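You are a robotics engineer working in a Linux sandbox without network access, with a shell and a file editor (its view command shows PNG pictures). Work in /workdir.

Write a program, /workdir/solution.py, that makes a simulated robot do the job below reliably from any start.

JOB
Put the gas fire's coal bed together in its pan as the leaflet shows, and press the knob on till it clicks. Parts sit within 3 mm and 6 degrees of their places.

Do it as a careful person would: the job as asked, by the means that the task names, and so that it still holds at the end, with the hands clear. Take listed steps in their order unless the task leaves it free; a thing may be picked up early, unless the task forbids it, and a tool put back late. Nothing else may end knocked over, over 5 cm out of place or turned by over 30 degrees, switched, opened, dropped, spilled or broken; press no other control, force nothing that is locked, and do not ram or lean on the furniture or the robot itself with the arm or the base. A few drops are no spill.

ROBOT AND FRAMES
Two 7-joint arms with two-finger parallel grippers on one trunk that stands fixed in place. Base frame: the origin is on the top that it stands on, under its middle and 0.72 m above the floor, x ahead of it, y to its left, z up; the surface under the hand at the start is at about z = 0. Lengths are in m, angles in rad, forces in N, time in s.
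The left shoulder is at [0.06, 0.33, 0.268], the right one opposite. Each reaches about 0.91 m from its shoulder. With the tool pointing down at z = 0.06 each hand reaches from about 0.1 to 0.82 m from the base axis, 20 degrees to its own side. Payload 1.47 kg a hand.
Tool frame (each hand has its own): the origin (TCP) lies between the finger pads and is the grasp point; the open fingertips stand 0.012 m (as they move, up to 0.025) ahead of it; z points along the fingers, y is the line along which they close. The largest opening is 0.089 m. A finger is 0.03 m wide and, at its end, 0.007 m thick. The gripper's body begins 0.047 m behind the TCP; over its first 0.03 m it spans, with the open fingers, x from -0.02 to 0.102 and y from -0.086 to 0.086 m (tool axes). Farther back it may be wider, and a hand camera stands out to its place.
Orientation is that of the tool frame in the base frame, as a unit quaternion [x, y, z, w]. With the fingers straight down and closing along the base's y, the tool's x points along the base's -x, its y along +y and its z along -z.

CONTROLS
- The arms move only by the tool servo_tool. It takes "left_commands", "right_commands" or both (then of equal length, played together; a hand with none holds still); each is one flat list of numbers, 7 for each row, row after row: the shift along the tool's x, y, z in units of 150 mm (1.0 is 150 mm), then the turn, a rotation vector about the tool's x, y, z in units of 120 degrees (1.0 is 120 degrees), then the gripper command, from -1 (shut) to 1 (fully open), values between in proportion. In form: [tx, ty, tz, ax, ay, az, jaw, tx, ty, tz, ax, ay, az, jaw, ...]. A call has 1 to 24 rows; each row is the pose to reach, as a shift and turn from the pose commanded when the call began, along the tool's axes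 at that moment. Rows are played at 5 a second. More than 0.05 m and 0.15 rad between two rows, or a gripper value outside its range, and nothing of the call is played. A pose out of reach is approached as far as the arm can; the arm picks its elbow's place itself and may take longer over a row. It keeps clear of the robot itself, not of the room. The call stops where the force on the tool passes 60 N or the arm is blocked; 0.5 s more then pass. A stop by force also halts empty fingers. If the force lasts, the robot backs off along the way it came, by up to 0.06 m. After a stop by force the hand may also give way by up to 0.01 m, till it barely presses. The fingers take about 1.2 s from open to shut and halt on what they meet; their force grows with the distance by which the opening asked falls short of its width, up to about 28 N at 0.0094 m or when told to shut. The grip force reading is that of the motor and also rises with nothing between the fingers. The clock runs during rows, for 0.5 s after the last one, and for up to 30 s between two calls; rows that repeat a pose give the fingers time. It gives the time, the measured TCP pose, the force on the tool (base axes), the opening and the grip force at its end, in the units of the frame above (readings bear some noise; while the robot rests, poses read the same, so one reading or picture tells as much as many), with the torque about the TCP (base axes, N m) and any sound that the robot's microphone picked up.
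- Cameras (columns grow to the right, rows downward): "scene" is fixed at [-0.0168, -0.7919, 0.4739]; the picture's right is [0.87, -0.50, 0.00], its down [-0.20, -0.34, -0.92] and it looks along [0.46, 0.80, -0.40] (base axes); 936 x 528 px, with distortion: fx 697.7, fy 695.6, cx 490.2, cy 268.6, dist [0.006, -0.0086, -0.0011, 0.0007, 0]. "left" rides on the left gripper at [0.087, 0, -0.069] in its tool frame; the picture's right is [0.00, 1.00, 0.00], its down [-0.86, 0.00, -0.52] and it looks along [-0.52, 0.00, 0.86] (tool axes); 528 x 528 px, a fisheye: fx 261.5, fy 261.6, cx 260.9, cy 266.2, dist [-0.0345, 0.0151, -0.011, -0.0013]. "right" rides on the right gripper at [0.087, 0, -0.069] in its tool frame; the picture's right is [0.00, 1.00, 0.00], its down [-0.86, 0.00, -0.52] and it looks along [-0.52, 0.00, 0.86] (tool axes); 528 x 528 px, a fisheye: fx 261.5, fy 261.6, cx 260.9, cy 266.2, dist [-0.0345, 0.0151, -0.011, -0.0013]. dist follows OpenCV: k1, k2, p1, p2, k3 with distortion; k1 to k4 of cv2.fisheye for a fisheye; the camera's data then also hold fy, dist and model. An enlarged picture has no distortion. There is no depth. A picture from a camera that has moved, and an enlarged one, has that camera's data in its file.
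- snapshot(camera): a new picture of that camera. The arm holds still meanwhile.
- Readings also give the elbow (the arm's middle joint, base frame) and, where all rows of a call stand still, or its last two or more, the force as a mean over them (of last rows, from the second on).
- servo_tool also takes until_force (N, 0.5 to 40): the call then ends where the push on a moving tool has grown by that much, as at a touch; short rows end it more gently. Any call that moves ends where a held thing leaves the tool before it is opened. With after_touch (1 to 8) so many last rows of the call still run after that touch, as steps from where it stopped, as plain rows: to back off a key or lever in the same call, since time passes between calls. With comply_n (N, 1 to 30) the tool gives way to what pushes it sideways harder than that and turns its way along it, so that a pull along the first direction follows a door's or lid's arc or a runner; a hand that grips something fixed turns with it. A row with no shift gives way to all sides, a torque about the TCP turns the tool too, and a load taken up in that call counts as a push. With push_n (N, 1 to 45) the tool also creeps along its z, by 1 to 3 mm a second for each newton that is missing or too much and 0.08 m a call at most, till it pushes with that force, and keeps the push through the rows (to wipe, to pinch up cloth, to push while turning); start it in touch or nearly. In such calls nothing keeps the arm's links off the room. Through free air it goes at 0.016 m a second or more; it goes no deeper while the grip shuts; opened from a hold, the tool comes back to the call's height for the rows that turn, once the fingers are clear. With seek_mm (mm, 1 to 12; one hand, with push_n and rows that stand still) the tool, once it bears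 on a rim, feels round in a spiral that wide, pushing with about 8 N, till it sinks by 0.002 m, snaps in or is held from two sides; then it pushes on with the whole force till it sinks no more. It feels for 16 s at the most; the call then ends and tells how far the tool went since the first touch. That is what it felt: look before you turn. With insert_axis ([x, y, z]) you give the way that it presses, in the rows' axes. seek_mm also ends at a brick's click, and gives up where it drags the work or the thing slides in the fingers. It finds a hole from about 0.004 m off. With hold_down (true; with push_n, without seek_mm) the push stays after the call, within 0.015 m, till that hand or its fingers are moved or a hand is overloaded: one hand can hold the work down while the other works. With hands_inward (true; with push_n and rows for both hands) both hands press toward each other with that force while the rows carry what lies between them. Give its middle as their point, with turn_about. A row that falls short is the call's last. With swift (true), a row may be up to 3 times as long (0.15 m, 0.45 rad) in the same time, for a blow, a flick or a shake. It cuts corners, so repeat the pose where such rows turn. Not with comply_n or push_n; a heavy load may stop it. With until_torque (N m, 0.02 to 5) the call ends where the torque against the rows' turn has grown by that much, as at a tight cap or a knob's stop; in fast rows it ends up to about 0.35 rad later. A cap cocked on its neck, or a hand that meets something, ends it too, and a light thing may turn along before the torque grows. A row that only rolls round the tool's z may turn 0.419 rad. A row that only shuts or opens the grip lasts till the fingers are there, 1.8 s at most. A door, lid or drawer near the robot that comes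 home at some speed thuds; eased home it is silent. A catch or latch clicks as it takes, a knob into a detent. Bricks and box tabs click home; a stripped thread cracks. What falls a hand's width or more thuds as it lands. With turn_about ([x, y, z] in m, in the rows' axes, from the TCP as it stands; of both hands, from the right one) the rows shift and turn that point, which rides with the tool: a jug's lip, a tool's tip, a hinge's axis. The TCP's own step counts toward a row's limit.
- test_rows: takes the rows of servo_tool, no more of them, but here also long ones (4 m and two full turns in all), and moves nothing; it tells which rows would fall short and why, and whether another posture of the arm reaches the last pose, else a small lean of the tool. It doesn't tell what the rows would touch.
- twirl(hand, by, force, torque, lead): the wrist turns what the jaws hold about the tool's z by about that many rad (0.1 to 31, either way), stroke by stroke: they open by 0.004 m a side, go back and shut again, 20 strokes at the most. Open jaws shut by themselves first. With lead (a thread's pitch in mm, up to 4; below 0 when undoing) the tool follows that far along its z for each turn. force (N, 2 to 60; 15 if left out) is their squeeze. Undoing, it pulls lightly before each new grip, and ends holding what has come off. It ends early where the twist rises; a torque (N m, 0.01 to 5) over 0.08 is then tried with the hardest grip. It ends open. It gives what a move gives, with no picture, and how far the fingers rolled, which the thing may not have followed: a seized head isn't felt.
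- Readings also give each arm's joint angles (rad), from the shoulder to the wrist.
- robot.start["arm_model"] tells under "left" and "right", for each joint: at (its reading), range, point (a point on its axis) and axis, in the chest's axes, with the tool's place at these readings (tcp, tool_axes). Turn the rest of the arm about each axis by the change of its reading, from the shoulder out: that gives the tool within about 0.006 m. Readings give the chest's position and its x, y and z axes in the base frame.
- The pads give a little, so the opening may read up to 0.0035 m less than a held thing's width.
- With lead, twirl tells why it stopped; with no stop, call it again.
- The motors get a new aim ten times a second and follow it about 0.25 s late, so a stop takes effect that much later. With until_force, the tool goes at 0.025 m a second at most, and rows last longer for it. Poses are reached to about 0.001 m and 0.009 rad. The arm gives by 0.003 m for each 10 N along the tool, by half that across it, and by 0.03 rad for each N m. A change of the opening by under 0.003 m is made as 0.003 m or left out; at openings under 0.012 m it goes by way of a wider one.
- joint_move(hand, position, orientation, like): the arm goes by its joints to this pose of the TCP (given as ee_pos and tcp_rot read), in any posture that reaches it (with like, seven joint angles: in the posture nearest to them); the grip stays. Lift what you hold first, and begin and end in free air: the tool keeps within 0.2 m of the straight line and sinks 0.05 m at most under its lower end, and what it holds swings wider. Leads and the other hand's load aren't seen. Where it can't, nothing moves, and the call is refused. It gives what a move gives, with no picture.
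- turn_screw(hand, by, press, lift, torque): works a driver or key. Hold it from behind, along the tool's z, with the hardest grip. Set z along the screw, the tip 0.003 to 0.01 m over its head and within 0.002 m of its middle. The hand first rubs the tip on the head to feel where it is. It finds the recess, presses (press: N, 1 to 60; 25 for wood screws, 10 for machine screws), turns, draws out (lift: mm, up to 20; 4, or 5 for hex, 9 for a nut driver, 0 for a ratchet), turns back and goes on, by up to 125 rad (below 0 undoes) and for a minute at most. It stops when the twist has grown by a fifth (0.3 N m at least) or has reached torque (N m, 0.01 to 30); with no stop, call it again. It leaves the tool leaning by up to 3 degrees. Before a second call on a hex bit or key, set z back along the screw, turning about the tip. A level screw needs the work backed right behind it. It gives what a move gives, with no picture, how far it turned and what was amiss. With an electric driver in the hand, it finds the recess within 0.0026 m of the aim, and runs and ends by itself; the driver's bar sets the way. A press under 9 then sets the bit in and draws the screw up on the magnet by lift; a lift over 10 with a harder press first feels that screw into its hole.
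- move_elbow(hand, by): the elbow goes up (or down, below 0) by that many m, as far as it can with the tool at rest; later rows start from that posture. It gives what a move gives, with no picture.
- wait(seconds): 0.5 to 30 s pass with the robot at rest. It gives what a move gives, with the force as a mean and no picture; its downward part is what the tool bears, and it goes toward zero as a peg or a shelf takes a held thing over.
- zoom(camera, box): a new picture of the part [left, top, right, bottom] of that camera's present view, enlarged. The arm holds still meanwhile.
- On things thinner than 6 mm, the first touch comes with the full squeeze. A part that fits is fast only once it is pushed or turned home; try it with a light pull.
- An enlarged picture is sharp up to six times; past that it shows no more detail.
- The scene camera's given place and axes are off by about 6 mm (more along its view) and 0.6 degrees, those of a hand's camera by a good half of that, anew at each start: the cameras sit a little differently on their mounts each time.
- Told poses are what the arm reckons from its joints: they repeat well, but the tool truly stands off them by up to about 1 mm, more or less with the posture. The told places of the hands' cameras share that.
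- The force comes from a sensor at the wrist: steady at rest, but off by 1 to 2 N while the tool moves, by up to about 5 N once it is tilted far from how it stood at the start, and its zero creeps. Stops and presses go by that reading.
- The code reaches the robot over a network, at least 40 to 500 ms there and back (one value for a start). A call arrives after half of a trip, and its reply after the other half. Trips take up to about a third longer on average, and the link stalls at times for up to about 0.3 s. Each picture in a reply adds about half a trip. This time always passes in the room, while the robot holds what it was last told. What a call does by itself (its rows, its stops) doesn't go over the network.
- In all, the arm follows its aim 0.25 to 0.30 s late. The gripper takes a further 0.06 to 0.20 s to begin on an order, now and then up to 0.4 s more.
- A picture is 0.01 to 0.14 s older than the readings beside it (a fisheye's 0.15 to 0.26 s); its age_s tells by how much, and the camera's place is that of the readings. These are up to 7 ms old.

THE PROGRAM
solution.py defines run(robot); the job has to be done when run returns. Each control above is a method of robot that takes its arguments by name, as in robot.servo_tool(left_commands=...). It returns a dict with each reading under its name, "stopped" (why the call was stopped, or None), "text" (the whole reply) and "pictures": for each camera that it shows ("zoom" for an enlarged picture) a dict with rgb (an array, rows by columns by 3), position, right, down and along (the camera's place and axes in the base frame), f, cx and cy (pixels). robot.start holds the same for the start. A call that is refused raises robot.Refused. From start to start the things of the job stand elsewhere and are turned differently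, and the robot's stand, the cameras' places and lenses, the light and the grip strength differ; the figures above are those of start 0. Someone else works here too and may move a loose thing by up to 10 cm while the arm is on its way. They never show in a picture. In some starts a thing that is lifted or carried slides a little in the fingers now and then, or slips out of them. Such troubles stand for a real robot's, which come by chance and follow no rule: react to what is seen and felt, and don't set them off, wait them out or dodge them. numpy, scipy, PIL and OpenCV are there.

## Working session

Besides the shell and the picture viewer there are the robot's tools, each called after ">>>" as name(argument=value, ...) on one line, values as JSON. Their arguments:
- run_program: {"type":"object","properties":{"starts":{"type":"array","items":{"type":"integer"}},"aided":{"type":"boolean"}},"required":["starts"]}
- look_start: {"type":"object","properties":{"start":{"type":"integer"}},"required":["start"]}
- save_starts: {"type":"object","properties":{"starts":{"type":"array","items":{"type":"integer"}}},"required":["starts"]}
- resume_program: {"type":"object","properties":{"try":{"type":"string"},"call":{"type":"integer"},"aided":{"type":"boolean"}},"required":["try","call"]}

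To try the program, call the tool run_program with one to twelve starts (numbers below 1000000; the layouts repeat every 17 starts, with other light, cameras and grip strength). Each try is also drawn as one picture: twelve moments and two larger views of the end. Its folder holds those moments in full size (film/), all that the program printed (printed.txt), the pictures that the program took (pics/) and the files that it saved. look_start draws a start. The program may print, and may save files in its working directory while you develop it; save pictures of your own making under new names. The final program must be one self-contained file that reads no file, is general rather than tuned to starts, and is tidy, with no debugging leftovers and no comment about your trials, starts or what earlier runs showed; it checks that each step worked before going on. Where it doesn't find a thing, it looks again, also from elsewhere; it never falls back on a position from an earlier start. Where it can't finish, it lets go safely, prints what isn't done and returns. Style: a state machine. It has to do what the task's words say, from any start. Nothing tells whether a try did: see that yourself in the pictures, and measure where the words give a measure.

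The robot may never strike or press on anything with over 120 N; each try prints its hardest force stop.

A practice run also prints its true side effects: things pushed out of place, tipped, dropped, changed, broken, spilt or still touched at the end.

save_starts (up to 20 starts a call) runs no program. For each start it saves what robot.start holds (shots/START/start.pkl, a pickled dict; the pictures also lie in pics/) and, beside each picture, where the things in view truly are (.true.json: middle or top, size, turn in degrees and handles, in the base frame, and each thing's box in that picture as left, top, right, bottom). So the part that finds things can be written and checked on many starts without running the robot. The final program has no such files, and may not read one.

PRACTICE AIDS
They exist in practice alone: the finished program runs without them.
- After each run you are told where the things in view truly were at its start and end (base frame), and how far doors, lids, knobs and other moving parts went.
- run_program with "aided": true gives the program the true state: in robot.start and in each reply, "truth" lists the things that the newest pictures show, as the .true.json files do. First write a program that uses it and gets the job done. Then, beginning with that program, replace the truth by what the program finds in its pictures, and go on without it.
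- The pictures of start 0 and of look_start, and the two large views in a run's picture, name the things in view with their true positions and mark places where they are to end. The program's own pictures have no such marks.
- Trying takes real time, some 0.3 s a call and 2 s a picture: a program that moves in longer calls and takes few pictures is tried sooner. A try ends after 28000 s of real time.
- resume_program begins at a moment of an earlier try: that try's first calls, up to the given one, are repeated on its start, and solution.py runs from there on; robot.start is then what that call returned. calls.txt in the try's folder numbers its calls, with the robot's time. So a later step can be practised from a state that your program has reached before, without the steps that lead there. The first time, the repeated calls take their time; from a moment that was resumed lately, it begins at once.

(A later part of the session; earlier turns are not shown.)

```bash
cd /workdir && cat src/a_geom.py src/b_kit.py
```

```text
import collections
import functools
import itertools
import math

import cv2
import numpy as np
from scipy.spatial import ConvexHull
from scipy.spatial.transform import Rotation

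MM = 0.001
UP = np.array([0.0, 0.0, 1.0])


# ---------------------------------------------------------------- poses

def pose(t=(0, 0, 0), rotvec=(0, 0, 0)):
    T = np.eye(4)
    T[:3, :3] = cv2.Rodrigues(np.asarray(rotvec, float))[0]
    T[:3, 3] = t
    return T


def flat(x, y, z, yaw):
    return pose((x, y, z), (0, 0, yaw))


def inv(T):
    out = np.eye(4)
    out[:3, :3] = T[:3, :3].T
    out[:3, 3] = -T[:3, :3].T @ T[:3, 3]
    return out


def apply(T, P):
    return np.asarray(P, float) @ T[:3, :3].T + T[:3, 3]


def rotvec_of(T):
    return Rotation.from_matrix(T[:3, :3]).as_rotvec()


def yaw_of(T):
    return math.atan2(T[1, 0], T[0, 0])


def lean_of(T):
    return math.acos(float(np.clip(T[2, 2], -1, 1)))


def wrap(a, period=2 * math.pi):
    return (a + period / 2) % period - period / 2


def shifted(T, d):
    out = T.copy()
    out[:3, 3] += d
    return out


def raised(T, height):
    return shifted(T, height * UP)


def backed(T, distance):
    """A tool's pose drawn back along the tool."""
    return T @ pose((0, 0, -distance))


def turned(x=0.0, y=0.0, z=0.0):
    """A turn by so many degrees about x, then y, then z."""
    return pose(rotvec=Rotation.from_euler("xyz", (x, y, z), degrees=True).as_rotvec())


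def nudged(T, x, about):
    """T shifted by x[:3] and turned by x[3:6] about a point, all in the frame that T is given in."""
    return pose(about + x[:3], x[3:6]) @ shifted(T, -about)


def mm(length):
    return round(length / MM)


def unit(v):
    v = np.asarray(v, float)
    return v / (np.linalg.norm(v, axis=-1, keepdims=True) + 1e-12)


# ---------------------------------------------------------------- shapes

def box(x, y, z):
    """Corners of a box; each argument is a (low, high) pair in mm."""
    return np.array([[a, b, c] for a in x for b in y for c in z], float) * MM


def ring(radius, z, x=0.0, y=0.0, n=24):
    a = np.arange(n) * 2 * math.pi / n
    return np.c_[x + radius * np.cos(a), y + radius * np.sin(a), np.full(n, float(z))] * MM


def rectangle(x, y, z):
    return np.array([[x[0], y[0], z], [x[1], y[0], z], [x[1], y[1], z], [x[0], y[1], z]], float) * MM


class Shape:
    """A rigid thing as convex solids and as points along the edges that a camera can see.

    A `pitted` one has many small dark holes in its faces; glare hides some of the edges of a `shiny` one."""

    def __init__(self, spacing=3.0, pitted=False, shiny=False):
        self.spacing, self.pitted, self.shiny = spacing * MM, pitted, shiny
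        self.solids = []
        self.corners = np.zeros((0, 3))
        self.edges = np.zeros((0, 14))

    def edge(self, a, b, face_a, face_b, outline_only, weight):
        length = np.linalg.norm(b - a)
        n = max(1, round(length / self.spacing))
        t = (np.arange(n)[:, None] + 0.5) / n
        rest = np.r_[(b - a) / length, face_a, face_b, outline_only, weight * min(1.0, length / self.spacing)]
        self.edges = np.vstack([self.edges, np.c_[a + t * (b - a), np.tile(rest, (n, 1))]])

    def solid(self, points, weight=1.0, crease=0.6):
        """Add a convex solid. Edges flatter than `crease` rad count only where they form the outline."""
        hull = ConvexHull(points)
        self.solids.append((points[hull.vertices], np.unique(hull.equations.round(7), axis=0)))
        self.corners = np.vstack([self.corners, points[hull.vertices]])
        for i, (triangle, others) in enumerate(zip(hull.simplices, hull.neighbors)):
            for k, j in enumerate(others):
                face_a, face_b = hull.equations[i, :3], hull.equations[j, :3]
                if j > i and face_a @ face_b < 0.9999 and weight > 0:
                    a, b = points[np.delete(triangle, k)]
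                    self.edge(a, b, face_a, face_b, face_a @ face_b > math.cos(crease), weight)
        return self

    def mark(self, points, weight=1.0, pocket=False):
        """Add a closed line on a top face. The rim of a pocket counts only where it hides the pocket's wall."""
        for a, b in zip(points, np.roll(points, -1, axis=0)):
            wall = unit(np.cross(UP, b - a))
            wall *= np.sign(wall @ (points.mean(axis=0) - a))
            self.edge(a, b, UP, wall if pocket else UP, pocket, weight)
        return self

    def depth_of(self, points):
        """How deep each point (own frame) lies inside the solids; below 0 outside."""
        return np.max([-(points @ planes[:, :3].T + planes[:, 3]).max(axis=1) for _, planes in self.solids], axis=0)

    def hides(self, eye, points, grow=0.0):
        """Which points (own frame) are hidden from the eye by the solids, grown by so many m."""
        hidden = np.zeros(len(points), bool)
        for _, planes in self.solids:
            at_eye = planes[:, :3] @ eye + planes[:, 3] - grow
            at_point = points @ planes[:, :3].T + planes[:, 3] - grow
            with np.errstate(divide="ignore", invalid="ignore"):
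                cut = at_eye / (at_eye - at_point)
            enter = np.where((at_eye > 0) & (at_point <= 0), cut, 0.0).max(axis=1)
            leave = np.where((at_eye <= 0) & (at_point > 0), cut, 1.0).min(axis=1)
            hidden |= (enter < leave) & ~((at_eye > 0) & (at_point > 0)).any(axis=1)
        return hidden


# ---------------------------------------------------------------- the hand (tool frame)

FULL_OPENING, FINGER_HALF = 0.0889, 0.015
TOOL_DOWN = np.diag([1.0, -1.0, -1.0, 1.0])


def fingertip(opening):
    """How far the fingertips stand ahead of the TCP; the fingers swing on links."""
    return math.sqrt(0.055 ** 2 - (0.035465 - (FULL_OPENING - opening) / 2) ** 2) - 0.030039


def tool_pose(point, heading, lean=0.0):
    """The tool pointing down with its camera toward `heading`; a positive lean brings the camera lower."""
    return flat(*point, heading) @ pose(rotvec=(0, lean, 0)) @ TOOL_DOWN


FINGER_BACK = ((7, 0), (7, 9), (8, 18), (13, 24), (15, 36), (21, 44), (29, 51), (37, 58), (42, 70))


@functools.lru_cache(maxsize=None)
def hand_points(opening_mm):
    """Points on the fingers, and points on the rest of the hand."""
    half, tip = opening_mm / 2, fingertip(opening_mm * MM) / MM
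    outline = FINGER_BACK + ((0, 0), (0, 12), (0, 24))
    fingers = [[x, side * (half + out), tip - back]
               for side in (-1, 1) for x in (-15, -5, 5, 15) for out, back in outline]
    body = [[x, y, -47] for x in np.linspace(-30, 30, 6) for y in np.linspace(-55, 55, 10)]
    body += [[x, y, z] for z in (-70, -100, -130) for x in (-38, 0, 38) for y in (-58, -29, 0, 29, 58)]
    camera = [[x, y, z] for x, z in ((50, -80), (62, -72), (74, -64), (86, -58), (98, -52), (106, -64), (112, -78))
              for y in (-14, 0, 14)]
    wrist = np.vstack([ring(52, z, n=12) for z in (-160, -200, -240, -280)])
    return np.array(fingers) * MM, np.vstack([np.array(body + camera) * MM, wrist])


@functools.lru_cache(maxsize=None)
def hand_screen(opening_mm):
    """What the hand hides from its own camera."""
    half, tip = opening_mm / 2, fingertip(opening_mm * MM) / MM
    shape = Shape().solid(box((-36, 36), (-58, 58), (-150, -51)), 0.0)
    for side in (-1, 1):
        for outline in (((0, 0), (8, 0), (15, 24), (15, 38), (0, 38)), ((0, 36), (17, 36), (44, 62), (-8, 80))):
            points = [[x, side * max(half + out, min(back / 5, 7)), tip - back]
                      for x in (-16, 16) for out, back in outline]
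            shape.solid(np.array(points) * MM, 0.0)
    return shape


@functools.lru_cache(maxsize=None)
def hand_shape(opening_mm):
    """The whole hand with its camera and wrist, as something for the other hand to keep clear of."""
    shape = Shape().solid(box((36, 112), (-15, 15), (-95, -54)), 0.0)
    shape.solid(np.vstack([ring(54, z, n=12) for z in (-150, -300)]), 0.0)
    for corners, _ in hand_screen(opening_mm).solids:
        shape.solid(corners, 0.0)
    return shape


def open_fingers():
    """The outline of the fully opened fingers' ends."""
    shape = Shape(1.0)
    for side in (-1, 1):
        shape.solid(box((-15, 15), (46.4 * side, 51.4 * side), (-30, 12)), crease=3)
        shape.solid(box((-14, 14), (44.4 * side, 46.4 * side), (-30, 11)), crease=3)
    shape.edges = shape.edges[shape.edges[:, 2] > -4 * MM]
    return shape


# ---------------------------------------------------------------- the kit (sizes in mm)

def block(half_x, half_y, height, bevel=0.3):
    return box((bevel - half_x, half_x - bevel), (bevel - half_y, half_y - bevel), (0, height - bevel))


def pan_shape():
    shape = Shape(4).solid(block(145, 85, 34))
    shape.solid(box((-205, -145), (-75, 60), (0, 5)), 0.3)
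    shape.solid(box((-194, -162), (-65, -25), (5, 34)), 0.7)
    shape.solid(np.vstack([ring(11, z, -178, -45, 16) for z in (34, 44)]), 0.3)
    shape.solid(np.vstack([ring(4, z, -178, -45, 8) for z in (44, 57)]), 0.0)
    shape.solid(box((-183, -173), (-25, 40), (5, 24)), 0.0)
    pockets = [((-102, 102), (15.5, 69.5)), ((-102, 102), (-38.5, 3.5)), ((113, 131), (-38, 70)),
               ((-131, -113), (-38, 70)), ((80, 100), (-73.5, -59.5)), ((-100, -80), (-73.5, -59.5))]
    for x, y in pockets:
        shape.mark(rectangle(x, y, 34), 0.7, pocket=True)
    return shape


def leaflet_shape():
    board = [[x, y + d, z] for x in (-210, 210) for y, z in ((-96, 2), (54, 265)) for d in (0, 3)]
    shape = Shape(10).solid(np.array(board) * MM)
    shape.solid(box((-210, 210), (-92, 96), (0, 3)), 0.0)
    prop = [[x, y, z] for x in (-190, 190) for y, z in ((-88, 3), (50, 3), (20, 190))]
    return shape.solid(np.array(prop) * MM, 0.0)


HOLES = (-0.064, 0.0, 0.064)


def support_shape():
    shape = Shape().solid(block(100, 25, 50, 0.4))
    for x in HOLES:
        shape.mark(ring(15.4, 50, x / MM), 0.8, pocket=True)
    return shape


def cheek_shape():
    outline = ((-51.7, 0), (51.7, 0), (51.7, 99.7), (20, 99.7), (-51.7, 48))
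    shape = Shape().solid(np.array([[x, y, z] for x in (-6.8, 6.8) for y, z in outline]) * MM, crease=0.5)
    shape.edges[np.abs(shape.edges[:, 3]) > 0.9, 13] *= 3
    return shape


def fret_shape():
    shape = Shape(shiny=True)
    for z in ((16.2, 23.8), (50.2, 59.8)):
        shape.solid(box((-124.8, 124.8), (-4.8, 4.8), z))
    for side in (-1, 1):
        shape.solid(box((82 * side, 98 * side), (-4.8, 4.8), (0, 16)), 0.5)
        finial = [ring(r, z, 117 * side, n=12) for r, z in ((3, 60), (5, 65), (1, 73))]
        shape.solid(np.vstack(finial), 3.0, crease=3)
    return shape


def coal_shape():
    lump = [[18.7, 13.0, 13.6], [23.1, -0.6, 14.2], [-5.0, 22.0, 15.4], [11.6, -19.5, 15.5], [-20.2, 10.8, 15.6],
            [-22.8, -1.4, 15.9], [-7.8, -21.2, 17.9], [-9.9, -20.7, 19.2], [21.8, -7.0, 26.6], [-21.7, 6.9, 27.2],
            [-1.7, 22.4, 28.3], [0.2, 22.6, 28.6], [-2.9, -22.6, 29.0], [-19.1, -12.6, 29.1], [-19.7, -11.1, 29.9],
            [19.9, 11.0, 29.9], [-4.4, -22.0, 30.6], [-13.0, 0.7, 37.2], [15.1, -2.5, 37.7], [8.9, 10.4, 38.9],
            [14.1, 0.4, 39.1], [-2.5, -14.4, 40.2], [-6.6, 11.8, 40.7], [-3.5, -12.4, 41.8]]
    shape = Shape(1.5).solid(np.vstack([np.array(lump) * MM, ring(12, 8, n=8)]), crease=3)
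    return shape.solid(np.vstack([ring(12, z, n=12) for z in (0, 8)]), 0.5, crease=3)


def knob_shape():
    body = np.vstack([ring(16.7, 0), ring(17.1, 3), ring(17.1, 19), ring(15.4, 22)])
    return Shape(1.5).solid(body, 0.6, crease=3).mark(ring(11.2, 22.3), 1.5)


Grip = collections.namedtuple("Grip", "tool width cost")
ALL_ROUND = range(0, 360, 15)


def grips(width, points, headings, leans, lie=np.eye(4), cost=0.0):
    """Grips from above on a part that lies like `lie`, as poses of the tool in the part's frame.

    The points (mm, the best first) are for the fingertips' middle; headings and leans are in degrees."""
    found = []
    for point, heading, lean in itertools.product(np.array(points), np.radians(headings), np.radians(leans)):
        tips = apply(lie, point * MM) + FINGER_HALF * abs(math.sin(lean)) * UP
        tool = inv(lie) @ backed(tool_pose(tips, heading, lean), fingertip(width * MM))
        found.append(Grip(tool, width * MM, cost + 6 * abs(lean) + np.linalg.norm(point - points[0]) / 8))
    return found


class Kind:
    """A sort of thing. `turns` tells in how many turns about its upright it is the same (0: in any).

    Parts also have the `depth` of their seat, their grips, and `falls`: other ways than upright that they may lie."""

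    def __init__(self, name, shape, turns=0, paints=(), depth=0, grips=(), falls=()):
        self.name, self.shape, self.turns, self.paints = name, shape, turns, paints
        self.depth, self.grips = depth * MM, grips
        self.lies = [self.resting(lie, 0.0) for lie in (np.eye(4), *falls)]
        low, high = shape.corners.min(axis=0), shape.corners.max(axis=0)
        self.middle, self.half_size = (low + high) / 2, (high - low) / 2
        self.radius = np.linalg.norm(shape.corners - self.middle, axis=1).max()
        self.bulk = Shape().solid(shape.corners, 0.0)
        points = np.random.default_rng(0).uniform(low, high, (3000, 3))
        self.inner = points[shape.depth_of(points) > 3 * MM][:32]

    def lowest(self, where):
        return apply(where, self.shape.corners)[:, 2].min()

    def resting(self, where, height):
        return raised(where, height - self.lowest(where))

    def grips_at(self, where):
        return self.grips


class RoundKind(Kind):
    """A part that can be taken from any side: across its `waist`, with the fingertips a little past it."""

    def __init__(self, name, shape, paints, depth, width, waist, past, falls=()):
        super().__init__(name, shape, 0, paints, depth, (), falls)
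        self.width, self.waist, self.past = width * MM, waist * MM, past * MM

    def grips_at(self, where):
        upright = lean_of(where) < 0.2
        first = yaw_of(where) if upright else math.atan2(where[1, 2], where[0, 2])
        floor = self.lowest(where) + (self.waist - self.past if upright else 0.003)
        leans = (0, -20, 15, 25, 35, -45, 50) if upright else (0, -15, 15, -30, 30, -45, -60)
        found = []
        for heading, lean in itertools.product(first + np.radians(ALL_ROUND), np.radians(leans)):
            tips = backed(tool_pose(apply(where, self.waist * UP), heading, lean), -self.past)
            tips = raised(tips, max(0.0, floor + FINGER_HALF * abs(math.sin(lean)) - tips[2, 3]))
            tool = inv(where) @ backed(tips, fingertip(self.width))
            if self.waist > self.width / 2 or abs(tool[2, 1]) < 0.15:
                found.append(Grip(tool, self.width, 6 * abs(lean) + 10 * abs(tool[2, 1])))
        return found


def bar_grips(width, height, tips, offsets):
    upright = grips(width, [(x, 0, z) for z in tips for x in offsets], (0, 180), (0, -15, 20))
    on_side = [grips(height, [(x, side * (width / 2 - 10), height / 2) for x in (-45, 45)], (0, 180), (0, -25),
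                     turned(x=-90 * side)) for side in (-1, 1)]
    return upright + on_side[0] + on_side[1]


def cheek_grips():
    """By its faces from any edge; lying flat, across the wedge that its slope makes with another edge."""
    found = grips(14, [(0, 14, 62), (0, 30, 68)], (90, 270), (0, -15, 15, 25, -35))
    for point, turn in (((0, 20, 45), 90), ((0, 8, 30), 180), ((0, -22, 25), 270), ((0, -2, 52), -36)):
        found += grips(14, [point], (90, 270), (0, -25, 25), turned(x=turn), 6.0)
    for side in (-1, 1):
        lie = turned(y=90 * side)
        found += grips(69, [(4 * side, -30.8, 28.3)], (90 - 17.9 * side, 270 - 17.9 * side), (0,), lie)
        found += grips(56, [(4 * side, -49.8, 22.1)], (90 - 17.9 * side, 270 - 17.9 * side), (0,), lie, 5.0)
    return found


def fret_grips():
    """By its top rail, so that the camera sees both ends; lying flat, across its rails."""
    found = []
    for side in (-1, 1):
        found += grips(10, [(16 * side, 0, 40)], (90 - 90 * side,), (12,))
        found += grips(10, [(16 * side, 0, 41)], (90 - 90 * side,), (0, -15, 22), cost=6.0)
        found += grips(44, [(x, 2.5 * side, 38) for x in (-38, 38)], (0, 180), (0, -15), turned(x=-90 * side))
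    return found


# Log brightness, red against blue and green against both, beside the gripper's grey; then their spreads.
PAPER = ((-0.05, 0.03, 0.00), (0.25, 0.10, 0.05))
STEEL = ((-0.40, -0.01, 0.00), (0.25, 0.10, 0.04))
SLATE = ((-0.72, 0.03, 0.00), (0.30, 0.11, 0.04))
BLACK = ((-1.25, 0.02, 0.00), (0.25, 0.11, 0.05))
CREAM = ((-0.15, 0.22, 0.05), (0.30, 0.11, 0.05))
CARD = ((-0.35, 0.27, 0.06), (0.35, 0.11, 0.05))
BRICK = ((-0.85, 0.55, -0.08), (0.40, 0.21, 0.12))
BRASS = ((-0.35, 0.88, 0.26), (0.50, 0.33, 0.13))

PAN = Kind("burner pan", pan_shape(), 1, [STEEL])
LEAFLET = Kind("leaflet", leaflet_shape(), 1, [PAPER])
RACK = Kind("cheek rack", Shape().solid(block(55, 65, 22)), 2, [CARD, BRICK])
STAND = Kind("fret stand", Shape().solid(block(110, 25, 22)), 2, [CARD, BRASS])
PLAQUE = Kind("burner plaque", Shape(pitted=True).solid(block(100, 19, 26)), 2, [CREAM], 10,
              bar_grips(38, 26, (14,), (0, -25, 25, -50, 50)), [turned(y=12), turned(x=30), turned(x=90)])
SUPPORT = Kind("coal support", support_shape(), 2, [SLATE], 10,
               bar_grips(50, 50, (27, 34), (0, -20, 20)), [turned(y=12), turned(x=30), turned(x=90)])
CHEEK = Kind("side cheek", cheek_shape(), 1, [BRICK], 16, cheek_grips(),
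             [turned(y=side * angle) for side in (-1, 1) for angle in (90, 65, 35, 115)] + [turned(x=-90)]
             + [turned(x=angle) @ turned(y=side * 90) for side in (-1, 1) for angle in (-25, 25)])
FRET = Kind("brass fret", fret_shape(), 2, [BRASS], 16, fret_grips(),
            [turned(x=angle) for angle in (90, 65, 35, 115)] + [turned(x=90, y=angle) for angle in (-10, 10)]
            + [turned(y=8)])
COAL = RoundKind("moulded coal", coal_shape(), [BLACK], 8, 46, 24, 12)
KNOB = RoundKind("valve knob", knob_shape(), [BLACK, SLATE, BRASS], 14, 34, 11, 6, [turned(x=90), turned(x=180)])

# The holders that parts come in, with their places there; and all pairs of things of which one sits in the other.
HOLDER_FLOOR = 0.008
HOLDERS = {CHEEK: (RACK, [flat(x, 0, HOLDER_FLOOR, yaw) for x in (-0.03, 0.03) for yaw in (0, math.pi)]),
           FRET: (STAND, [flat(0, 0, HOLDER_FLOOR, 0)])}
SOCKETS = [{RACK, CHEEK}, {STAND, FRET}, {SUPPORT, COAL}]
SOCKETS += [{PAN, kind} for kind in (PLAQUE, SUPPORT, CHEEK, FRET, KNOB)]

# The leaflet's steps in their order: the part, and where its foot sits in the pan's frame.
STEPS = [(kind, pose(np.array(foot) * MM)) for kind, foot in (
    (PLAQUE, (0, -17.5, 24)), (SUPPORT, (0, 42.5, 24)), (CHEEK, (-122, 16, 18)), (CHEEK, (122, 16, 18)),
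    (FRET, (0, -66.5, 18)), (COAL, (0, 42.5, 66)), (COAL, (-64, 42.5, 66)), (COAL, (64, 42.5, 66)),
    (KNOB, (-178, -45, 44)))]


class Thing:
    """A thing at its pose. `score` tells how well the pictures bore that out, from 0 to 1."""

    def __init__(self, kind, where, score=0.0):
        self.kind, self.pose, self.score = kind, where, score

    @property
    def middle(self):
        return apply(self.pose, self.kind.middle)

    @property
    def inner(self):
        return apply(self.pose, self.kind.inner)

    @property
    def surface(self):
        return apply(self.pose, self.kind.shape.edges[::3, :3])

    def gap(self, points):
        """A lower bound of the distance from these points to the thing; below 0 inside it."""
        own = apply(inv(self.pose), points)
        far = (np.abs(own - self.kind.middle) - self.kind.half_size).max(axis=1)
        own = own[far < 0.04]
        if not len(own):
            return far.min()
        return -(self.kind.bulk if self.kind is FRET else self.kind.shape).depth_of(own).max()
```

```bash
cd /workdir && cat src/d_find.py src/e_arm.py
```

```text
# ---------------------------------------------------------------- finding things

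GRAIN = 0.002
EDGE_SAMPLES = 110
BLANK = 0.3

# How far a thing may be from where it is thought to be: shifts and turns along and about x, y and z.
RESTING = np.array([8, 8, 1.5, 0.1, 0.1, 150]) * MM
LOOSE = np.array([8, 8, 8, 120, 120, 150]) * MM
IN_HAND = np.array([3, 1, 9, 15, 110, 15]) * MM
IN_SEAT = np.array([1.5, 1.5, 1.0, 4, 4, 20]) * MM
PAN_DRIFT = np.array([2, 2, 1.5, 2, 2, 8]) * MM


def likeness(colours, paints):
    """How well colours match one of these paints, from 0 to 1."""
    off = np.min([(((colours - mean) / spread) ** 2).sum(axis=-1) for mean, spread in paints], axis=0)
    return 1 / (1 + (off / 6) ** 2)


def screens_for(view, thing, others):
    """What may hide parts of a thing in a view: the hand, and other things near the line of sight."""
    eye, back = view.camera[:3, 3], inv(view.camera)
    screens = [(hand_screen(mm(view.opening)), back @ view.tool)]
    sight = unit(thing.middle - eye)
    for other in others:
        if np.linalg.norm(np.cross(other.middle - eye, sight)) < other.kind.radius + thing.kind.radius:
            screens.append((other.kind.shape, back @ other.pose))
    return screens


def paint_match(view, thing, screens):
    """How well the picture has the thing's colour where it should be, and the share of it that is in view."""
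    points = apply(inv(view.camera) @ thing.pose, thing.kind.inner)
    uv = view.project(points)
    seen = view.shows(uv) & (points[:, 2] > 0.01)
    for shape, relative in screens:
        seen &= ~shape.hides(inv(relative)[:3, 3], apply(inv(relative), points))
    if not seen.any():
        return 0.0, 0.0
    return float(likeness(view.sample(uv[None, seen])[0], thing.kind.paints).mean()), float(seen.mean())


def refine(views, thing, others, spread=RESTING, reaches=(8, 4, 2, 1.5), by_paint=1.0):
    """The thing moved to where its edges match the views best. Its colour counts `by_paint` in its score."""
    def moved(x):
        return nudged(thing.pose, x, thing.middle)

    sightings = [Sighting(view, thing.kind.shape, lambda x, back=inv(view.camera): back @ moved(x),
                          screens_for(view, thing, others)) for view in views]
    fit = Fit(sightings, spread, reaches)
    found = Thing(thing.kind, moved(fit.x))
    paint, share = np.array([paint_match(s.view, found, s.screens) for s in sightings]).T
    painted = min(1.0, 1.4 * (paint @ share) / (share.sum() + 1e-9)) * min(1.0, 3 * share.sum())
    found.score = fit.score * (1 - by_paint * (1 - painted))
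    return found


def best_of(views, guesses, others, spread=RESTING, reaches=(5, 3, 1.5), by_paint=0.6):
    fits = (refine(views, guess, others, spread, reaches, by_paint) for guess in guesses)
    return max(fits, key=lambda thing: thing.score)


def lengthwise(views, thing, others, spread):
    """A part's long edges match just as well where it is not. Gives it at the place along them that matches best."""
    if not thing.kind.turns:
        return thing
    steps = np.outer(np.arange(-0.1, 0.105, 0.01), np.eye(3)[thing.kind.half_size.argmax()])
    rival = best_of(views, [Thing(thing.kind, thing.pose @ pose(step)) for step in steps], others, spread, (7, 3, 1.5))
    return rival if rival.score > 1.1 * thing.score else thing


def holes_seen(views, support, others):
    """How much more of the support's holes the views bear out than they would on a blank face."""
    total = 0.0
    for view in views:
        sighting = Sighting(view, SUPPORT.shape, lambda x, v=view: inv(v.camera) @ support.pose,
                            screens_for(view, support, others))
        sighting.measure(None, 2 * MM)
        if len(sighting.edges):
            trust = sighting.match(None, 1.2 * MM)[1]
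            total += (trust[sighting.edges[:, 12] > 0] - BLANK).sum()
    return total


def rolled_right(views, thing, others):
    """The support is square across, so only its holes tell which of its faces is which."""
    if thing.kind is not SUPPORT:
        return thing
    rolls = [Thing(SUPPORT, thing.pose @ nudged(pose(), np.r_[0, 0, 0, turn, 0, 0], SUPPORT.middle), thing.score)
             for turn in np.radians(range(0, 360, 90))]
    return max(rolls, key=lambda roll: holes_seen(views, roll, others) + roll.pose[2, 2])


def spun(thing, count=18):
    """A thing in several turns about the upright through its middle."""
    turns = np.outer(np.arange(count) * 2 * math.pi / count, (0, 0, 0, 0, 0, 1))
    return [Thing(thing.kind, nudged(thing.pose, turn, thing.middle)) for turn in turns]


def tumbled(views, thing, others):
    """The likeliest of all the ways in which a round part may have rolled over."""
    if thing.kind.turns:
        return []
    turns = Rotation.random(500, np.random.default_rng(0)).as_rotvec()
    starts = [Thing(thing.kind, nudged(thing.pose, np.r_[0, 0, 0, turn], thing.middle)) for turn in turns]
    rough = [refine(views, start, others, LOOSE * (1, 1, 1, 2, 2, 2), (3,)) for start in starts]
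    return sorted(rough, key=lambda found: -found.score)[:16]


def settled(thing, table):
    """The thing put level into its holder or onto the table, or just onto the table, where it nearly lies so."""
    kind, axes = thing.kind, np.vstack([thing.pose[:3, :3].T, -thing.pose[:3, :3].T])
    upward, choices = axes[axes[:, 2].argmax()], [(thing.pose, table)]
    if upward[2] > math.cos(0.075):
        level = nudged(thing.pose, np.r_[0, 0, 0, np.cross(upward, UP)], thing.middle)
        floors = (HOLDER_FLOOR, 0.0) if kind in HOLDERS and lean_of(level) < 0.01 else (0.0,)
        choices = [(level, table + floor) for floor in floors] + choices
    for where, floor in choices:
        if abs(kind.lowest(where) - floor) < 0.005:
            return Thing(kind, kind.resting(where, floor), thing.score)
    return thing


def sighted_in_hand(view, kind, gripped, slide):
    """How far a held part has slid and tipped between the pads since it was gripped, and the score for that."""
    back = inv(view.camera) @ view.tool
    screens = [(hand_screen(mm(view.opening)), back)]
    spread = IN_HAND if kind.turns else IN_HAND * (0.7, 1, 1, 3, 1, 8)
    sighting = Sighting(view, kind.shape, lambda x: back @ nudged(gripped, x, np.zeros(3)), screens)
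    down = unit(-view.tool[2, :3] * (1, 0, 1))
    fits = [Fit([sighting], spread, (5, 3, 1.5, 1.5), slide)]
    for pitches in ((0.0, -0.06, 0.06), np.arange(-0.6, 0.61, 0.08)):
        fits += [Fit([sighting], spread, (5, 3, 1.5, 1.5), np.r_[fall * down + pitch * pivot * UP, 0, pitch, 0])
                 for fall in (0, 0.005, 0.01, 0.016, 0.024) for pitch in pitches
                 for pivot in ((0.0, 0.06) if 0 < abs(pitch) < 0.1 and kind.radius > 0.1 else (0.0,))]
        fit = max(fits, key=lambda f: f.score - 0.02 * np.linalg.norm(f.x / spread) + 15 * min(0.0, f.x[:3] @ down))
        if fit.score > 0.72:
            break
    part = Thing(kind, view.tool @ nudged(gripped, fit.x, np.zeros(3)))
    return fit.x, fit.score * min(1.0, 0.4 + 1.6 * paint_match(view, part, screens)[0])


def mount_by_fingers(views):
    """Where a camera sits on its hand, from the open fingers in its views."""
    sightings = [Sighting(view, open_fingers(), lambda x, v=view: inv(v.told @ pose(x)) @ v.tool) for view in views]
    fits = [Fit(sightings, (0.003, 0.003, 0.007), (5, 3, 1.5, 1), (0, 0, d * MM)) for d in (-14, -7, 0, 7, 14)]
    return pose(max(fits, key=lambda fit: fit.score).x)


def calibrate(views, pan, others):
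    """How a camera is turned on its hand and where the pan is, from views of the pan and of the open fingers."""
    def back(x, view):
        return inv(view.camera @ pose(x[6:9], x[9:12]))

    sightings = []
    for view in views:
        sightings += [Sighting(view, PAN.shape, lambda x, v=view: back(x, v) @ nudged(pan.pose, x, pan.middle),
                               screens_for(view, pan, others)),
                      Sighting(view, open_fingers(), lambda x, v=view: back(x, v) @ v.tool)]
    spread = np.array([5, 5, 5, 0.3, 0.3, 20, 1, 1, 1, 5, 5, 5]) * MM
    fit = max((Fit(sightings, spread, (first, 4, 3, 2, 1.5, 1.5)) for first in (12, 6)), key=lambda fit: fit.score)
    return pose(fit.x[6:9], fit.x[9:12]), Thing(PAN, nudged(pan.pose, fit.x, pan.middle), fit.score)


class Overhead:
    """A view redrawn on a level plane, with the direction of the edge at each place."""

    def __init__(self, view, height):
        self.view, self.eye = view, view.camera[:3, 3]
        self.height = min(height, self.eye[2] - 0.1)
        self.half = int(min(2.8 * (self.eye[2] - self.height), 0.56) / GRAIN)
        steps = np.arange(-self.half, self.half + 1) * GRAIN
        x, y = np.meshgrid(self.eye[0] + steps, self.eye[1] + steps)
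        ground = np.stack([x, y, np.full_like(x, self.height)], axis=-1)
        uv = view.project(apply(inv(view.camera), ground))
        self.colour = view.sample(uv)
        coarse = apply(inv(view.tool), ground[::3, ::3])
        hidden = hand_screen(mm(view.opening)).hides(apply(inv(view.tool), self.eye), coarse.reshape(-1, 3), 2 * MM)
        hidden = cv2.resize(hidden.reshape(coarse.shape[:2]).astype(np.uint8), x.shape) > 0
        self.seen = (view.shows(uv, 6) & ~hidden).astype(np.float32)
        gx, gy = (cv2.Sobel(self.colour, cv2.CV_32F, *d, scale=1 / 8) for d in ((1, 0), (0, 1)))
        xx, yy, xy = (gx * gx).sum(2), (gy * gy).sum(2), (gx * gy).sum(2)
        double_angle = cv2.merge([xx - yy, 2 * xy]) * (self.seen / (xx + yy + 0.035 ** 2))[..., None]
        double_angle = 1.6 * cv2.GaussianBlur(double_angle, (0, 0), 1.6)
        double_angle /= np.maximum(np.linalg.norm(double_angle, axis=2, keepdims=True), 1.0)
        self.edges = np.dstack([double_angle, self.seen])

    def sample(self, image, x, y, z):
        """The image's values for points given from the eye."""
        scale = float(self.height - self.eye[2]) / GRAIN / z
        return cv2.remap(image, x * scale + self.half, y * scale + self.half, cv2.INTER_NEAREST)

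    def match(self, kind, paint, places, T):
        """How well a thing at pose T, shifted to each of the places, matches the edges and its colour."""
        e = kind.shape.edges
        pick = np.searchsorted(np.cumsum(e[:, 13]), (np.arange(EDGE_SAMPLES) + 0.5) / EDGE_SAMPLES * e[:, 13].sum())
        point, along, face_a, face_b = (e[pick, i:i + 3] @ T[:3, :3].T for i in (0, 3, 6, 9))
        point, outline_only = point + T[:3, 3] - self.eye, e[pick, 12] > 0
        point, along, face_a, face_b, places = (a.astype(np.float32) for a in (point, along, face_a, face_b, places))
        a, b = (places @ face[:, :2].T + (point * face).sum(1) < 0 for face in (face_a, face_b))
        visible = (a != b) | (a & b & ~outline_only)
        x, y, z = places[:, :1] + point[:, 0], places[:, 1:] + point[:, 1], point[:, 2]
        u, v = along[:, 0] * z - x * along[:, 2], along[:, 1] * z - y * along[:, 2]
        found = self.sample(self.edges, x, y, z)
        agree = (found[..., 0] * (v * v - u * u) - 2 * found[..., 1] * u * v) / (u * u + v * v + 1e-9)
        weight = visible * np.where(a != b, np.float32(1.0), np.float32(0.5))
        edges = (agree * weight).sum(1) / np.maximum((found[..., 2] * weight).sum(1), 0.7 * weight.sum(1) + 1e-6)
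        inner = (apply(T, kind.inner) - self.eye).astype(np.float32)
        colour = self.sample(paint, places[:, :1] + inner[:, 0], places[:, 1:] + inner[:, 1], inner[:, 2])
        return edges * np.minimum(1.0, 0.25 + colour.mean(axis=1))

    def candidates(self, kind, rest, allowed, count):
        """The likeliest poses of a thing that lies like `rest`, at places for which `allowed` holds."""
        paint = (likeness(self.colour, kind.paints) * self.seen).astype(np.float32)
        rest = shifted(rest, -apply(rest, kind.middle) * (1, 1, 0))
        middle = apply(rest, kind.middle)
        pitch = 0.004 + 0.02 * kind.radius
        steps = np.arange(-self.half * GRAIN, self.half * GRAIN, pitch)
        x, y = np.meshgrid(self.eye[0] + steps, self.eye[1] + steps)
        near = cv2.GaussianBlur(paint, (0, 0), 0.15 * kind.radius / GRAIN)
        near = self.sample(near, *(np.float32(a) for a in (x - self.eye[0], y - self.eye[1], middle[2] - self.eye[2])))
        likely = (near > 0.2) & (np.hypot(x - self.eye[0], y - self.eye[1]) < 0.3 + 0.5 * kind.radius)
        places = np.c_[x[likely], y[likely]]
        places = places[allowed(np.c_[places, np.full(len(places), middle[2])])]
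        if not len(places):
            return []
        span = math.pi if kind.turns == 2 and abs(rest[2, 0]) < 0.1 and lean_of(rest) < 0.1 else 2 * math.pi
        turns = math.ceil(span * kind.radius / pitch / 1.5)
        poses = [flat(0, 0, 0, span * i / turns) @ rest for i in range(turns)]
        scores = np.array([self.match(kind, paint, places, T) for T in poses])
        found = []
        while len(found) < count and scores.max() > 0.2:
            turn, place = np.unravel_index(scores.argmax(), scores.shape)
            found.append(Thing(kind, shifted(poses[turn], (*places[place], 0)), float(scores.max())))
            similar = np.abs(wrap((np.arange(turns) - turn) * span / turns, span)) < (0.5 if kind.turns else 4)
            scores[np.ix_(similar, np.linalg.norm(places - places[place], axis=1) < 0.025)] = 0
        return found


def in_sight(view, thing):
    """Whether a view shows a thing from near enough to judge it."""
    seen = apply(inv(view.camera), thing.middle)
    return 0.02 < seen[2] and np.linalg.norm(seen) < 0.5 + thing.kind.radius and view.shows(view.project(seen), 10)


def collide(a, b):
    """Whether two things cannot both be where they are said to be."""
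    if {a.kind, b.kind} in SOCKETS:
        return False
    return min(a.gap(apply(b.pose, b.kind.inner)), b.gap(apply(a.pose, a.kind.inner))) < -0.003


def turned_from(thing, where):
    """The angle by which a thing is turned from a pose, leaving out turns that make no difference."""
    step = inv(where) @ thing.pose
    if not thing.kind.turns:
        return lean_of(step)
    return math.hypot(lean_of(step), wrap(yaw_of(step), 2 * math.pi / thing.kind.turns))


def alike(a, b, distance=0.008, angle=0.15):
    return np.linalg.norm(a.middle - b.middle) < distance and turned_from(a, b.pose) < angle


def in_place(thing, seat):
    """Whether a part is down in its seat, and within the job's 3 mm and 6 degrees with a little to spare."""
    step = thing.middle - apply(seat, thing.kind.middle)
    turned_little = turned_from(thing, seat) < math.radians(4 if thing.kind.turns else 5.5)
    return np.linalg.norm(step[:2]) < 2.8 * MM and abs(step[2]) < 0.45 * thing.kind.depth and turned_little


def colours_around(views, thing, table):
    """The colours that the views show on the table round a thing."""
    points = ring(mm(thing.kind.radius) + 25, 0, n=36) + (*thing.middle[:2], table)
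    colours = []
    for view in views:
        uv = view.project(apply(inv(view.camera), points))
        back = inv(view.tool)
        seen = view.shows(uv) & ~hand_screen(mm(view.opening)).hides(apply(back, view.camera[:3, 3]), apply(back, points))
        colours.append(view.sample(uv[None])[0][seen])
    return np.vstack(colours)


# ---------------------------------------------------------------- the arms

ROW_SHIFT, ROW_TURN = 0.04, 0.13
ROWS_PER_CALL = 20
WRIST_BACK, WRIST_OFFSET = 0.247, 0.076
ARM_LONGEST, MOST_TWIST = 0.642, 2.75
PARKED_JOINTS = [-1.0, -0.6, 0.0, 2.25, 0.0, 1.45, 0.0]


def between(a, b, share):
    turn = pose(rotvec=share * rotvec_of(inv(a) @ b))
    return shifted(a @ turn, share * (b[:3, 3] - a[:3, 3]))


def apart(a, b):
    """Distance and angle between two poses."""
    return np.linalg.norm(a[:3, 3] - b[:3, 3]), np.linalg.norm(rotvec_of(inv(a) @ b))


def line(a, b, step=ROW_SHIFT):
    distance, angle = apart(a, b)
    n = max(1, math.ceil(max(distance / step, angle / ROW_TURN)))
    return [between(a, b, (i + 1) / n) for i in range(n)]


class Arm:
    """One arm: its readings, the pose it was last told to take, and the calls that move it."""

    def __init__(self, robot, readings, name):
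        self.robot, self.readings, self.name = robot, readings, name
        self.side = 1 if name == "left" else -1
        chest = np.array(robot.start["chest position"])
        self.shoulder = chest + np.array(robot.start["arm_model"][name]["point"][0]) @ robot.start["chest axes"]
        self.aim = self.tool
        self.order = self.opening
        self.mount = np.eye(4)
        self.grey = np.zeros(3)
        self.heard = []
        self.load, self.gripped, self.slide = None, np.eye(4), np.zeros(6)
        self.parked = self.placed([0.3, self.side, 0.34, 0, 0, 0])

    def read(self, key):
        return self.readings[f"{self.name}_{key}"]

    @property
    def tool(self):
        return pose(self.read("ee_pos"), Rotation.from_quat(self.read("tcp_rot")).as_rotvec())

    @property
    def opening(self):
        return float(np.clip(self.read("grip_width"), 0, FULL_OPENING))

    @property
    def in_hand(self):
        """The pose of the load in the tool's frame."""
        return nudged(self.gripped, self.slide, np.zeros(3))

    @property
    def holding(self):
        return self.order == 0 and self.opening > 0.004

    def call(self, control, **arguments):
        reply = getattr(self.robot, control)(**arguments)
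        self.readings.update(reply)
        if reply.get("heard"):
            self.heard.append(str(reply["heard"]))
        return reply

    def rows(self, poses):
        jaw = 2 * self.order / FULL_OPENING - 1
        numbers, turn = [], np.zeros(3)
        for step in (inv(self.aim) @ p for p in poses):
            short = rotvec_of(step)
            turn = min((short, short - 2 * math.pi * unit(short)), key=lambda r: np.linalg.norm(r - turn))
            numbers += [*step[:3, 3] / 0.15, *turn / math.radians(120), jaw]
        return {f"{self.name}_commands": [float(n) for n in numbers]}

    def play(self, poses, **options):
        """Go through the poses. Tells whether the last one was reached."""
        for first in range(0, len(poses), ROWS_PER_CALL):
            chunk = poses[first:first + ROWS_PER_CALL]
            reply = self.call("servo_tool", **self.rows(chunk), **options)
            distance, angle = apart(chunk[-1], self.tool)
            self.aim = chunk[-1] if distance < 0.9 * MM and angle < 0.007 else self.tool
            if reply["stopped"] or distance > 8 * MM or angle > 0.06:
                return False
        return True

    def move(self, target, step=ROW_SHIFT, **options):
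        return self.play(line(self.aim, target, step), **options)

    def grip(self, opening):
        self.order = min(opening, FULL_OPENING)
        self.call("servo_tool", **self.rows([self.aim]))

    def unwind(self):
        """Go by the joints to the parking pose, with the elbow up."""
        try:
            self.call("joint_move", hand=self.name, position=self.parked[:3, 3].tolist(), like=PARKED_JOINTS,
                      orientation=Rotation.from_matrix(self.parked[:3, :3]).as_quat().tolist())
        except self.robot.Refused:
            return
        self.aim = self.tool

    def rest(self, seconds=0.5):
        self.call("wait", seconds=seconds)

    def can_follow(self, *legs):
        """Ask the robot whether it can go through these lists of poses; it moves nothing."""
        spare = (24 - 2 * len(legs)) / sum(len(leg) for leg in legs)
        poses = [leg[i] for leg in legs
                 for i in np.unique(np.linspace(0, len(leg) - 1, 2 + int(spare * len(leg))).round().astype(int))]
        try:
            return "fall short" not in self.robot.test_rows(**self.rows(poses))["text"]
        except self.robot.Refused:
            return False

    def polar(self, T):
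        """A pose as radius, bearing and height from the shoulder, the hand's tilt and its twist."""
        x, y = T[:2, 3] - self.shoulder[:2]
        bearing = math.atan2(y, x)
        local = flat(0, 0, 0, -bearing) @ T @ TOOL_DOWN
        tilt = unit(np.cross(UP, local[:3, 2])) * lean_of(local)
        twist = yaw_of(pose(rotvec=-tilt) @ local)
        if abs(twist) > MOST_TWIST + 0.1:
            wrist = self.side * self.read("joint angles")[6]
            twist = wrist + wrap(twist - wrist)
        return np.r_[math.hypot(x, y), bearing, T[2, 3], tilt[:2], twist]

    def placed(self, polar):
        radius, bearing, height, tilt_x, tilt_y, twist = polar
        hand = pose((radius, 0, height), (tilt_x, tilt_y, 0)) @ flat(0, 0, 0, twist) @ TOOL_DOWN
        return flat(*self.shoulder[:2], 0, bearing) @ hand

    def sweep(self, corners):
        """Poses along polar corners, near enough to each other to be rows."""
        poses = []
        for a, b in zip(corners, corners[1:]):
            d = np.abs(b - a)
            length = math.hypot(d[0], d[2], d[1] * max(a[0], b[0]))
            angle = abs(b[1] + b[5] - a[1] - a[5]) + math.hypot(d[3], d[4]) + 0.6 * d[1]
            n = math.ceil(max(length / ROW_SHIFT, angle / ROW_TURN) - 1e-6)
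            poses += [self.placed(a + (b - a) * (i + 1) / n) for i in range(n)]
        return poses

    def stretch(self, T):
        """How far the wrist is from the shoulder with the tool at T."""
        wrist = T[:3, 3] - WRIST_BACK * T[:3, 2] - self.shoulder
        along = wrist @ T[:3, 2]
        return math.hypot(along, np.linalg.norm(wrist - along * T[:3, 2]) - WRIST_OFFSET)

    def from_column(self, T, back=WRIST_BACK):
        """How far the wrist, or another point behind the TCP, is from the arm's column with the tool at T."""
        return np.linalg.norm((backed(T, back)[:3, 3] - self.shoulder)[:2])

    def lifted(self, T, height):
        """The pose after a lift from T: straight up, or along the tool where the arm's own column is in the way."""
        roomy = self.from_column(T) > 0.23 and self.from_column(T, 0.0) > 0.13
        return raised(T, height) if roomy else backed(T, height / -T[2, 2])

    def strain(self, T):
        """How awkward a pose is for this arm; infinite where it is out of reach."""
        stretch, from_column, (_, bearing, _, _, _, twist) = self.stretch(T), self.from_column(T), self.polar(T)
        if stretch > ARM_LONGEST or from_column < 0.175 or abs(twist) > MOST_TWIST or abs(bearing) > 2.3:
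            return math.inf
        cramped, far = max(0.0, 0.22 - from_column) / 0.012, max(0.0, stretch - 0.55) / 0.05
        return cramped ** 2 + far ** 2 + (twist / 1.8) ** 4 + max(0.0, -self.side * bearing - 0.9) * 2

    def look(self):
        """A picture of the hand's camera, taken at rest."""
        self.rest()
        picture = self.robot.snapshot(camera=self.name)["pictures"][self.name]
        return View(picture, self, self.tool, self.opening)
```

```bash
cd /workdir && cat devlog.py drop.py plan_dev.py build.sh
```

```text
import pickle as _pickle, time as _time, traceback as _tb
np.set_printoptions(precision=2,suppress=True,linewidth=200)
_F=open("dev.txt","w")
def say(*a): print(*a,file=_F,flush=True)
KINDS={k.name:k for k in (PAN,RACK,STAND,PLAQUE,SUPPORT,CHEEK,FRET,COAL,KNOB)}; KINDS["gas fire leaflet"]=LEAFLET
class Spy:
    def __init__(s, robot):
        s.r=robot; s.start=robot.start; s.Refused=robot.Refused; s.n=0; s.log=[]; s.tag=""; s.job=None
        s.st={k:v for k,v in robot.start.items() if k not in("pictures","arm_model","text")}; s.truth=robot.start.get("truth") or []; s.low={}
    def __getattr__(s, name):
        f=getattr(s.r,name)
        def g(**kw):
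            s.n+=1
            try: r=f(**kw)
            except s.Refused as e: say("      REFUSED",name,s.n,str(e)[:200]); raise
            if name=="test_rows" and "fall short" in r["text"]: say("      test_rows",s.n,r["text"][:160].replace("\n"," "))
            if "push_n" in kw: h="left" if "left_commands" in kw else "right"; say("      push",kw["push_n"],h,r[h+"_ee_pos"],r[h+"_tcp_rot"],r[h+"_wrist_force"])
            if name=="joint_move": say("      joint_move",kw["hand"],s.n,r["stopped"])
            if name not in("snapshot","zoom","test_rows"):
                s.st.update({k:v for k,v in r.items() if k not in("pictures","text","truth")})
                if r.get("heard"): say("      HEARD",r["heard"],"call",s.n)
                if r.get("stopped") and ("as much as was asked" not in r["stopped"] or not s.tag.startswith(("insert","press","set_down"))): say("      STOPPED call",s.n,r["stopped"][:100])
                for h in("left","right"):
                    if h+"_elbow" in r and r[h+"_elbow"][2]<s.low.get(h,(9,))[0]: s.low[h]=(r[h+"_elbow"][2],s.n)
            if r.get("pictures"):
                s.truth=r.get("truth") or []; j=s.job
                k=list(r["pictures"])[0]
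                s.log.append(dict(n=s.n,tag=s.tag,cam=kw.get("camera"),key=k,st=dict(s.st),truth=s.truth,pic={a:b for a,b in r["pictures"][k].items() if a!="rgb"},
                    things=[(t.kind.name,t.pose.copy(),t in j.scene.seated,j.pick is not None and t is j.part) for t in j.scene.things],mounts={a.name:a.mount for a in j.arms},
                    gripped={a.name:(a.gripped,a.slide) for a in j.arms},table=j.scene.table,ground=j.scene.ground,on_table=list(j.scene.on_table)))
            return r
        return g
    def off(s,t):
        ts=[x for x in s.truth if KINDS.get(x["name"]) is t.kind]
        if not ts: return ""
        P=apply(t.pose,t.kind.shape.corners); c=t.middle
        if t.kind is COAL: c=apply(t.pose,(0,0,0.021))
        x=min(ts,key=lambda x:np.linalg.norm(c-x["centre"])); e=(c-x["centre"])*1000
        return "err %s tilt %.0f/%s dyaw %.0f"%(e.round(1),math.degrees(lean_of(t.pose)),x["tilt"],math.degrees(wrap(yaw_of(t.pose)-math.radians(x["yaw"]),2*math.pi/(t.kind.turns or 1))))
def _wrap(cls,name,after):
    f=getattr(cls,name)
    def g(self,*a,**k):
        r=f(self,*a,**k); after(self,r,*a,**k); return r
    g.__name__=name
    setattr(cls,name,g)
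def _t(t): return "%s %.2f at %s lean %.0f"%(t.kind.name,t.score,(t.middle*1000).round(),math.degrees(lean_of(t.pose))) if t else "None"
HOOKS=[]
def run(robot):
    global refine, holes_seen
    hs=holes_seen
    def holes_seen(v,t,o):
        r=hs(v,t,o); say("      holes %.1f lean %.0f views %d"%(r,math.degrees(lean_of(t.pose)),len(v))); return r
    spy=Spy(robot); job=spy.job=Job(spy); t0=_time.process_time(); seq=[]; last={}
    plain=refine
    def refine(views,thing,*a,**k):
        r=plain(views,thing,*a,**k)
        if thing.kind is PAN and a[1:] and a[1] is PAN_DRIFT: last["pan"]=r.score
        return r
    _wrap(Scene,"guesses",lambda s,r,v,k,*a,**kw: say("    guesses",k.name,len(v),[(round(float(t.score),2),(t.middle*1000).round().astype(int).tolist(),round(math.degrees(lean_of(t.pose)))) for t in r[:3]]))
    _wrap(Scene,"closer",lambda s,r,g,*a: say("    closer",_t(r),spy.off(r),"call",spy.n))
    _wrap(Scene,"calibrate",lambda s,r,a: say("    calib",a.name,bool(r),(a.mount[:3,3]*1000).round(1),(rotvec_of(a.mount)*1000).round(1),spy.off(s.pan)))
    _wrap(Scene,"travel",lambda s,r,a,*x,**k: r or say("      travel failed",a.name,a.polar(a.aim),a.polar(x[0]),"call",spy.n))
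    _wrap(Scene,"recheck",lambda s,r,v,t: say("    recheck",r,spy.off(t)))
    _wrap(Scene,"follow_pan",lambda s,r,v: say("    pan",r,"%.2f"%last.get("pan",0),spy.off(s.pan)))
    _wrap(Scene,"hunt",lambda s,r,k,*a: say("    HUNT",k.name,_t(r),spy.off(r) if r else ""))
    def watched(j,r):
        if r is None: say("    not held",j.arm.opening); return
        d=j.arm.slide; say("    held %.2f"%j.part.score,"slid",(d[:3]*1000).round(1),np.degrees(d[3:]).round(1),spy.off(j.part))
    _wrap(Job,"watch_part",watched)
    _wrap(Job,"take",lambda j,r,p: r or say("    TAKE FAILED",p.arm.name,spy.st[p.arm.name+"_grip_width"]))
    _wrap(Job,"insert",lambda j,r: say("    ->",r.__name__,"miss",j.misses))
    def sat(s,r,t,foot):
        d=inv(s.pan.pose@foot)@t.pose; say("    sits",r,t.kind.name,"%.2f"%t.score,(d[:3,3]*1000).round(1),"%.1f deg"%math.degrees(turned_from(t,s.pan.pose@foot)),spy.off(t))
    _wrap(Scene,"sits",sat)
    try:
        state=job.start
        while state:
            name=state.__name__; m=job.pick; spy.tag=name+(" "+m.thing.kind.name if m and name not in("choose","inspect") else "")
            if name not in("choose","release"): say(spy.tag,"call",spy.n,"t %.0f cpu %.0f"%(spy.st["time"],_time.process_time()-t0))
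            state=state(); seq.append(name)
            for hook in HOOKS: state=hook(job,name,state) or state
            if state and state.__name__=="look_again": say("    TRUTH",[(x["centre"],x["size"],x["yaw"],x["tilt"]) for x in spy.truth if KINDS.get(x["name"]) is m.thing.kind])
            if name=="choose" and state.__name__=="approach": m=job.pick; say("CHOSE",m.thing.kind.name,m.arm.name,"step",job.step,"cost %.1f"%m.cost,"lean %.0f"%math.degrees(lean_of(m.thing.pose@m.grip.tool@TOOL_DOWN)),"width %.3f open %.3f"%(m.grip.width,m.opening))
            if name=="carry" and job.goal: say("    GOAL",job.goal.way,"%.1f"%job.goal.cost,"yaw %.0f"%math.degrees(yaw_of(job.goal.place)),"tilt %.0f"%math.degrees(lean_of(job.goal.place)))
    except Exception: say(_tb.format_exc()); print("CRASH",_tb.format_exc()[-300:])
    finally:
        say("END",job.trouble or "ok","calls",spy.n,"pics",len(spy.log),"t %.0f cpu %.0f"%(spy.st["time"],_time.process_time()-t0),"elbows",spy.low,{k:seq.count(k) for k in("grasp","insert","lost","look_again","locate","hand_over","set_down","press") if seq.count(k)})
        _pickle.dump(spy.log,open("log.pkl","wb"))

SALT,CHANCE=1,dict(plaque=0.3,support=0.3,cheek=0.3,fret=0.45,coal=0.2,knob=0.45)
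_D={}
def _drop_hook(job,name,state):
    if "rng" not in _D:
        _D.update(rng=np.random.default_rng([SALT]+[abs(int(x*1e4)) for x in job.robot.start["left_ee_pos"]+job.robot.start["right_ee_pos"]]),done=set(),share=None)
        play=Arm.play
        def dropping(arm,poses,**k):
            if _D["share"] is None or not arm.load: return play(arm,poses,**k)
            share,_D["share"]=_D["share"],None
            play(arm,poses[:max(1,round(share*len(poses)))],**k)
            say("    DROP",arm.load.kind.name,"share %.2f"%share,"at",(apply(arm.tool@arm.in_hand,arm.load.kind.middle)*1000).round(),"call",job.robot.n)
            arm.grip(arm.opening+0.007); arm.move(raised(arm.aim,0.03)); arm.grip(0.0); return False
        Arm.play=dropping
    if name=="lift" and state.__name__=="carry" and job.step is not None and job.step not in _D["done"]:
        _D["done"].add(job.step); u,share=_D["rng"].uniform(size=2)
        if u<CHANCE[job.part.kind.name.split()[-1]]: _D["share"]=share
HOOKS.append(_drop_hook)
from dev import *
for f in sorted(glob.glob('/workdir/src/[e-h]_*.py')): exec(compile(open(f).read(),f,'exec'))
START=pickle.load(open(sorted(glob.glob('shots/*/start.pkl'))[0],'rb'))
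NAMES={k.name:k for k in (PAN,RACK,STAND,PLAQUE,SUPPORT,CHEEK,FRET,COAL,KNOB,LEAFLET)}
class FakeRobot:
    Refused=ValueError
    def __init__(s,st={}): s.start=dict(START); s.start.update(st)
    def test_rows(s,**k): return {"text":"ok"}
def job_of(l):
    job=Job(FakeRobot(l['st'])); sc=job.scene; cur=None
    for name,T,seated,moving in l['things']:
        t=Thing(NAMES[name],T); sc.things.append(t)
        if seated: sc.seated.append(t)
        if moving: cur=t
        if name=='burner pan': sc.pan=t
    sc.table=l['table']; sc.ground=l['ground']; sc.on_table=l.get('on_table') or sc.on_table+[t.middle[:2] for t in sc.things]
    for a in job.arms:
        a.mount=l['mounts'][a.name]
        if 'gripped' in l: a.gripped,a.slide=l['gripped'][a.name]
    return job,sc,cur
def layout(i):
    job=Job(FakeRobot()); sc=job.scene
    for t in pickle.load(open('layouts.pkl','rb'))[i]:
        if t['name'] in KINDS: sc.things.append(Thing(KINDS[t['name']],from_truth(t)))
    sc.pan=sc.of_kind(PAN)[0]; sc.table=sc.pan.pose[2,3]; sc.on_table+=[t.middle[:2] for t in sc.things]
    for a in job.arms: a.aim=a.parked
    return job,sc
def lean_deg(T): return round(math.degrees(lean_of(T@TOOL_DOWN)))
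cd /workdir; cat src/[a-h]_*.py devlog.py $1 > solution.py; cat src/[a-i]_*.py > final.py; python lint.py final.py; python -c "import solution"
```

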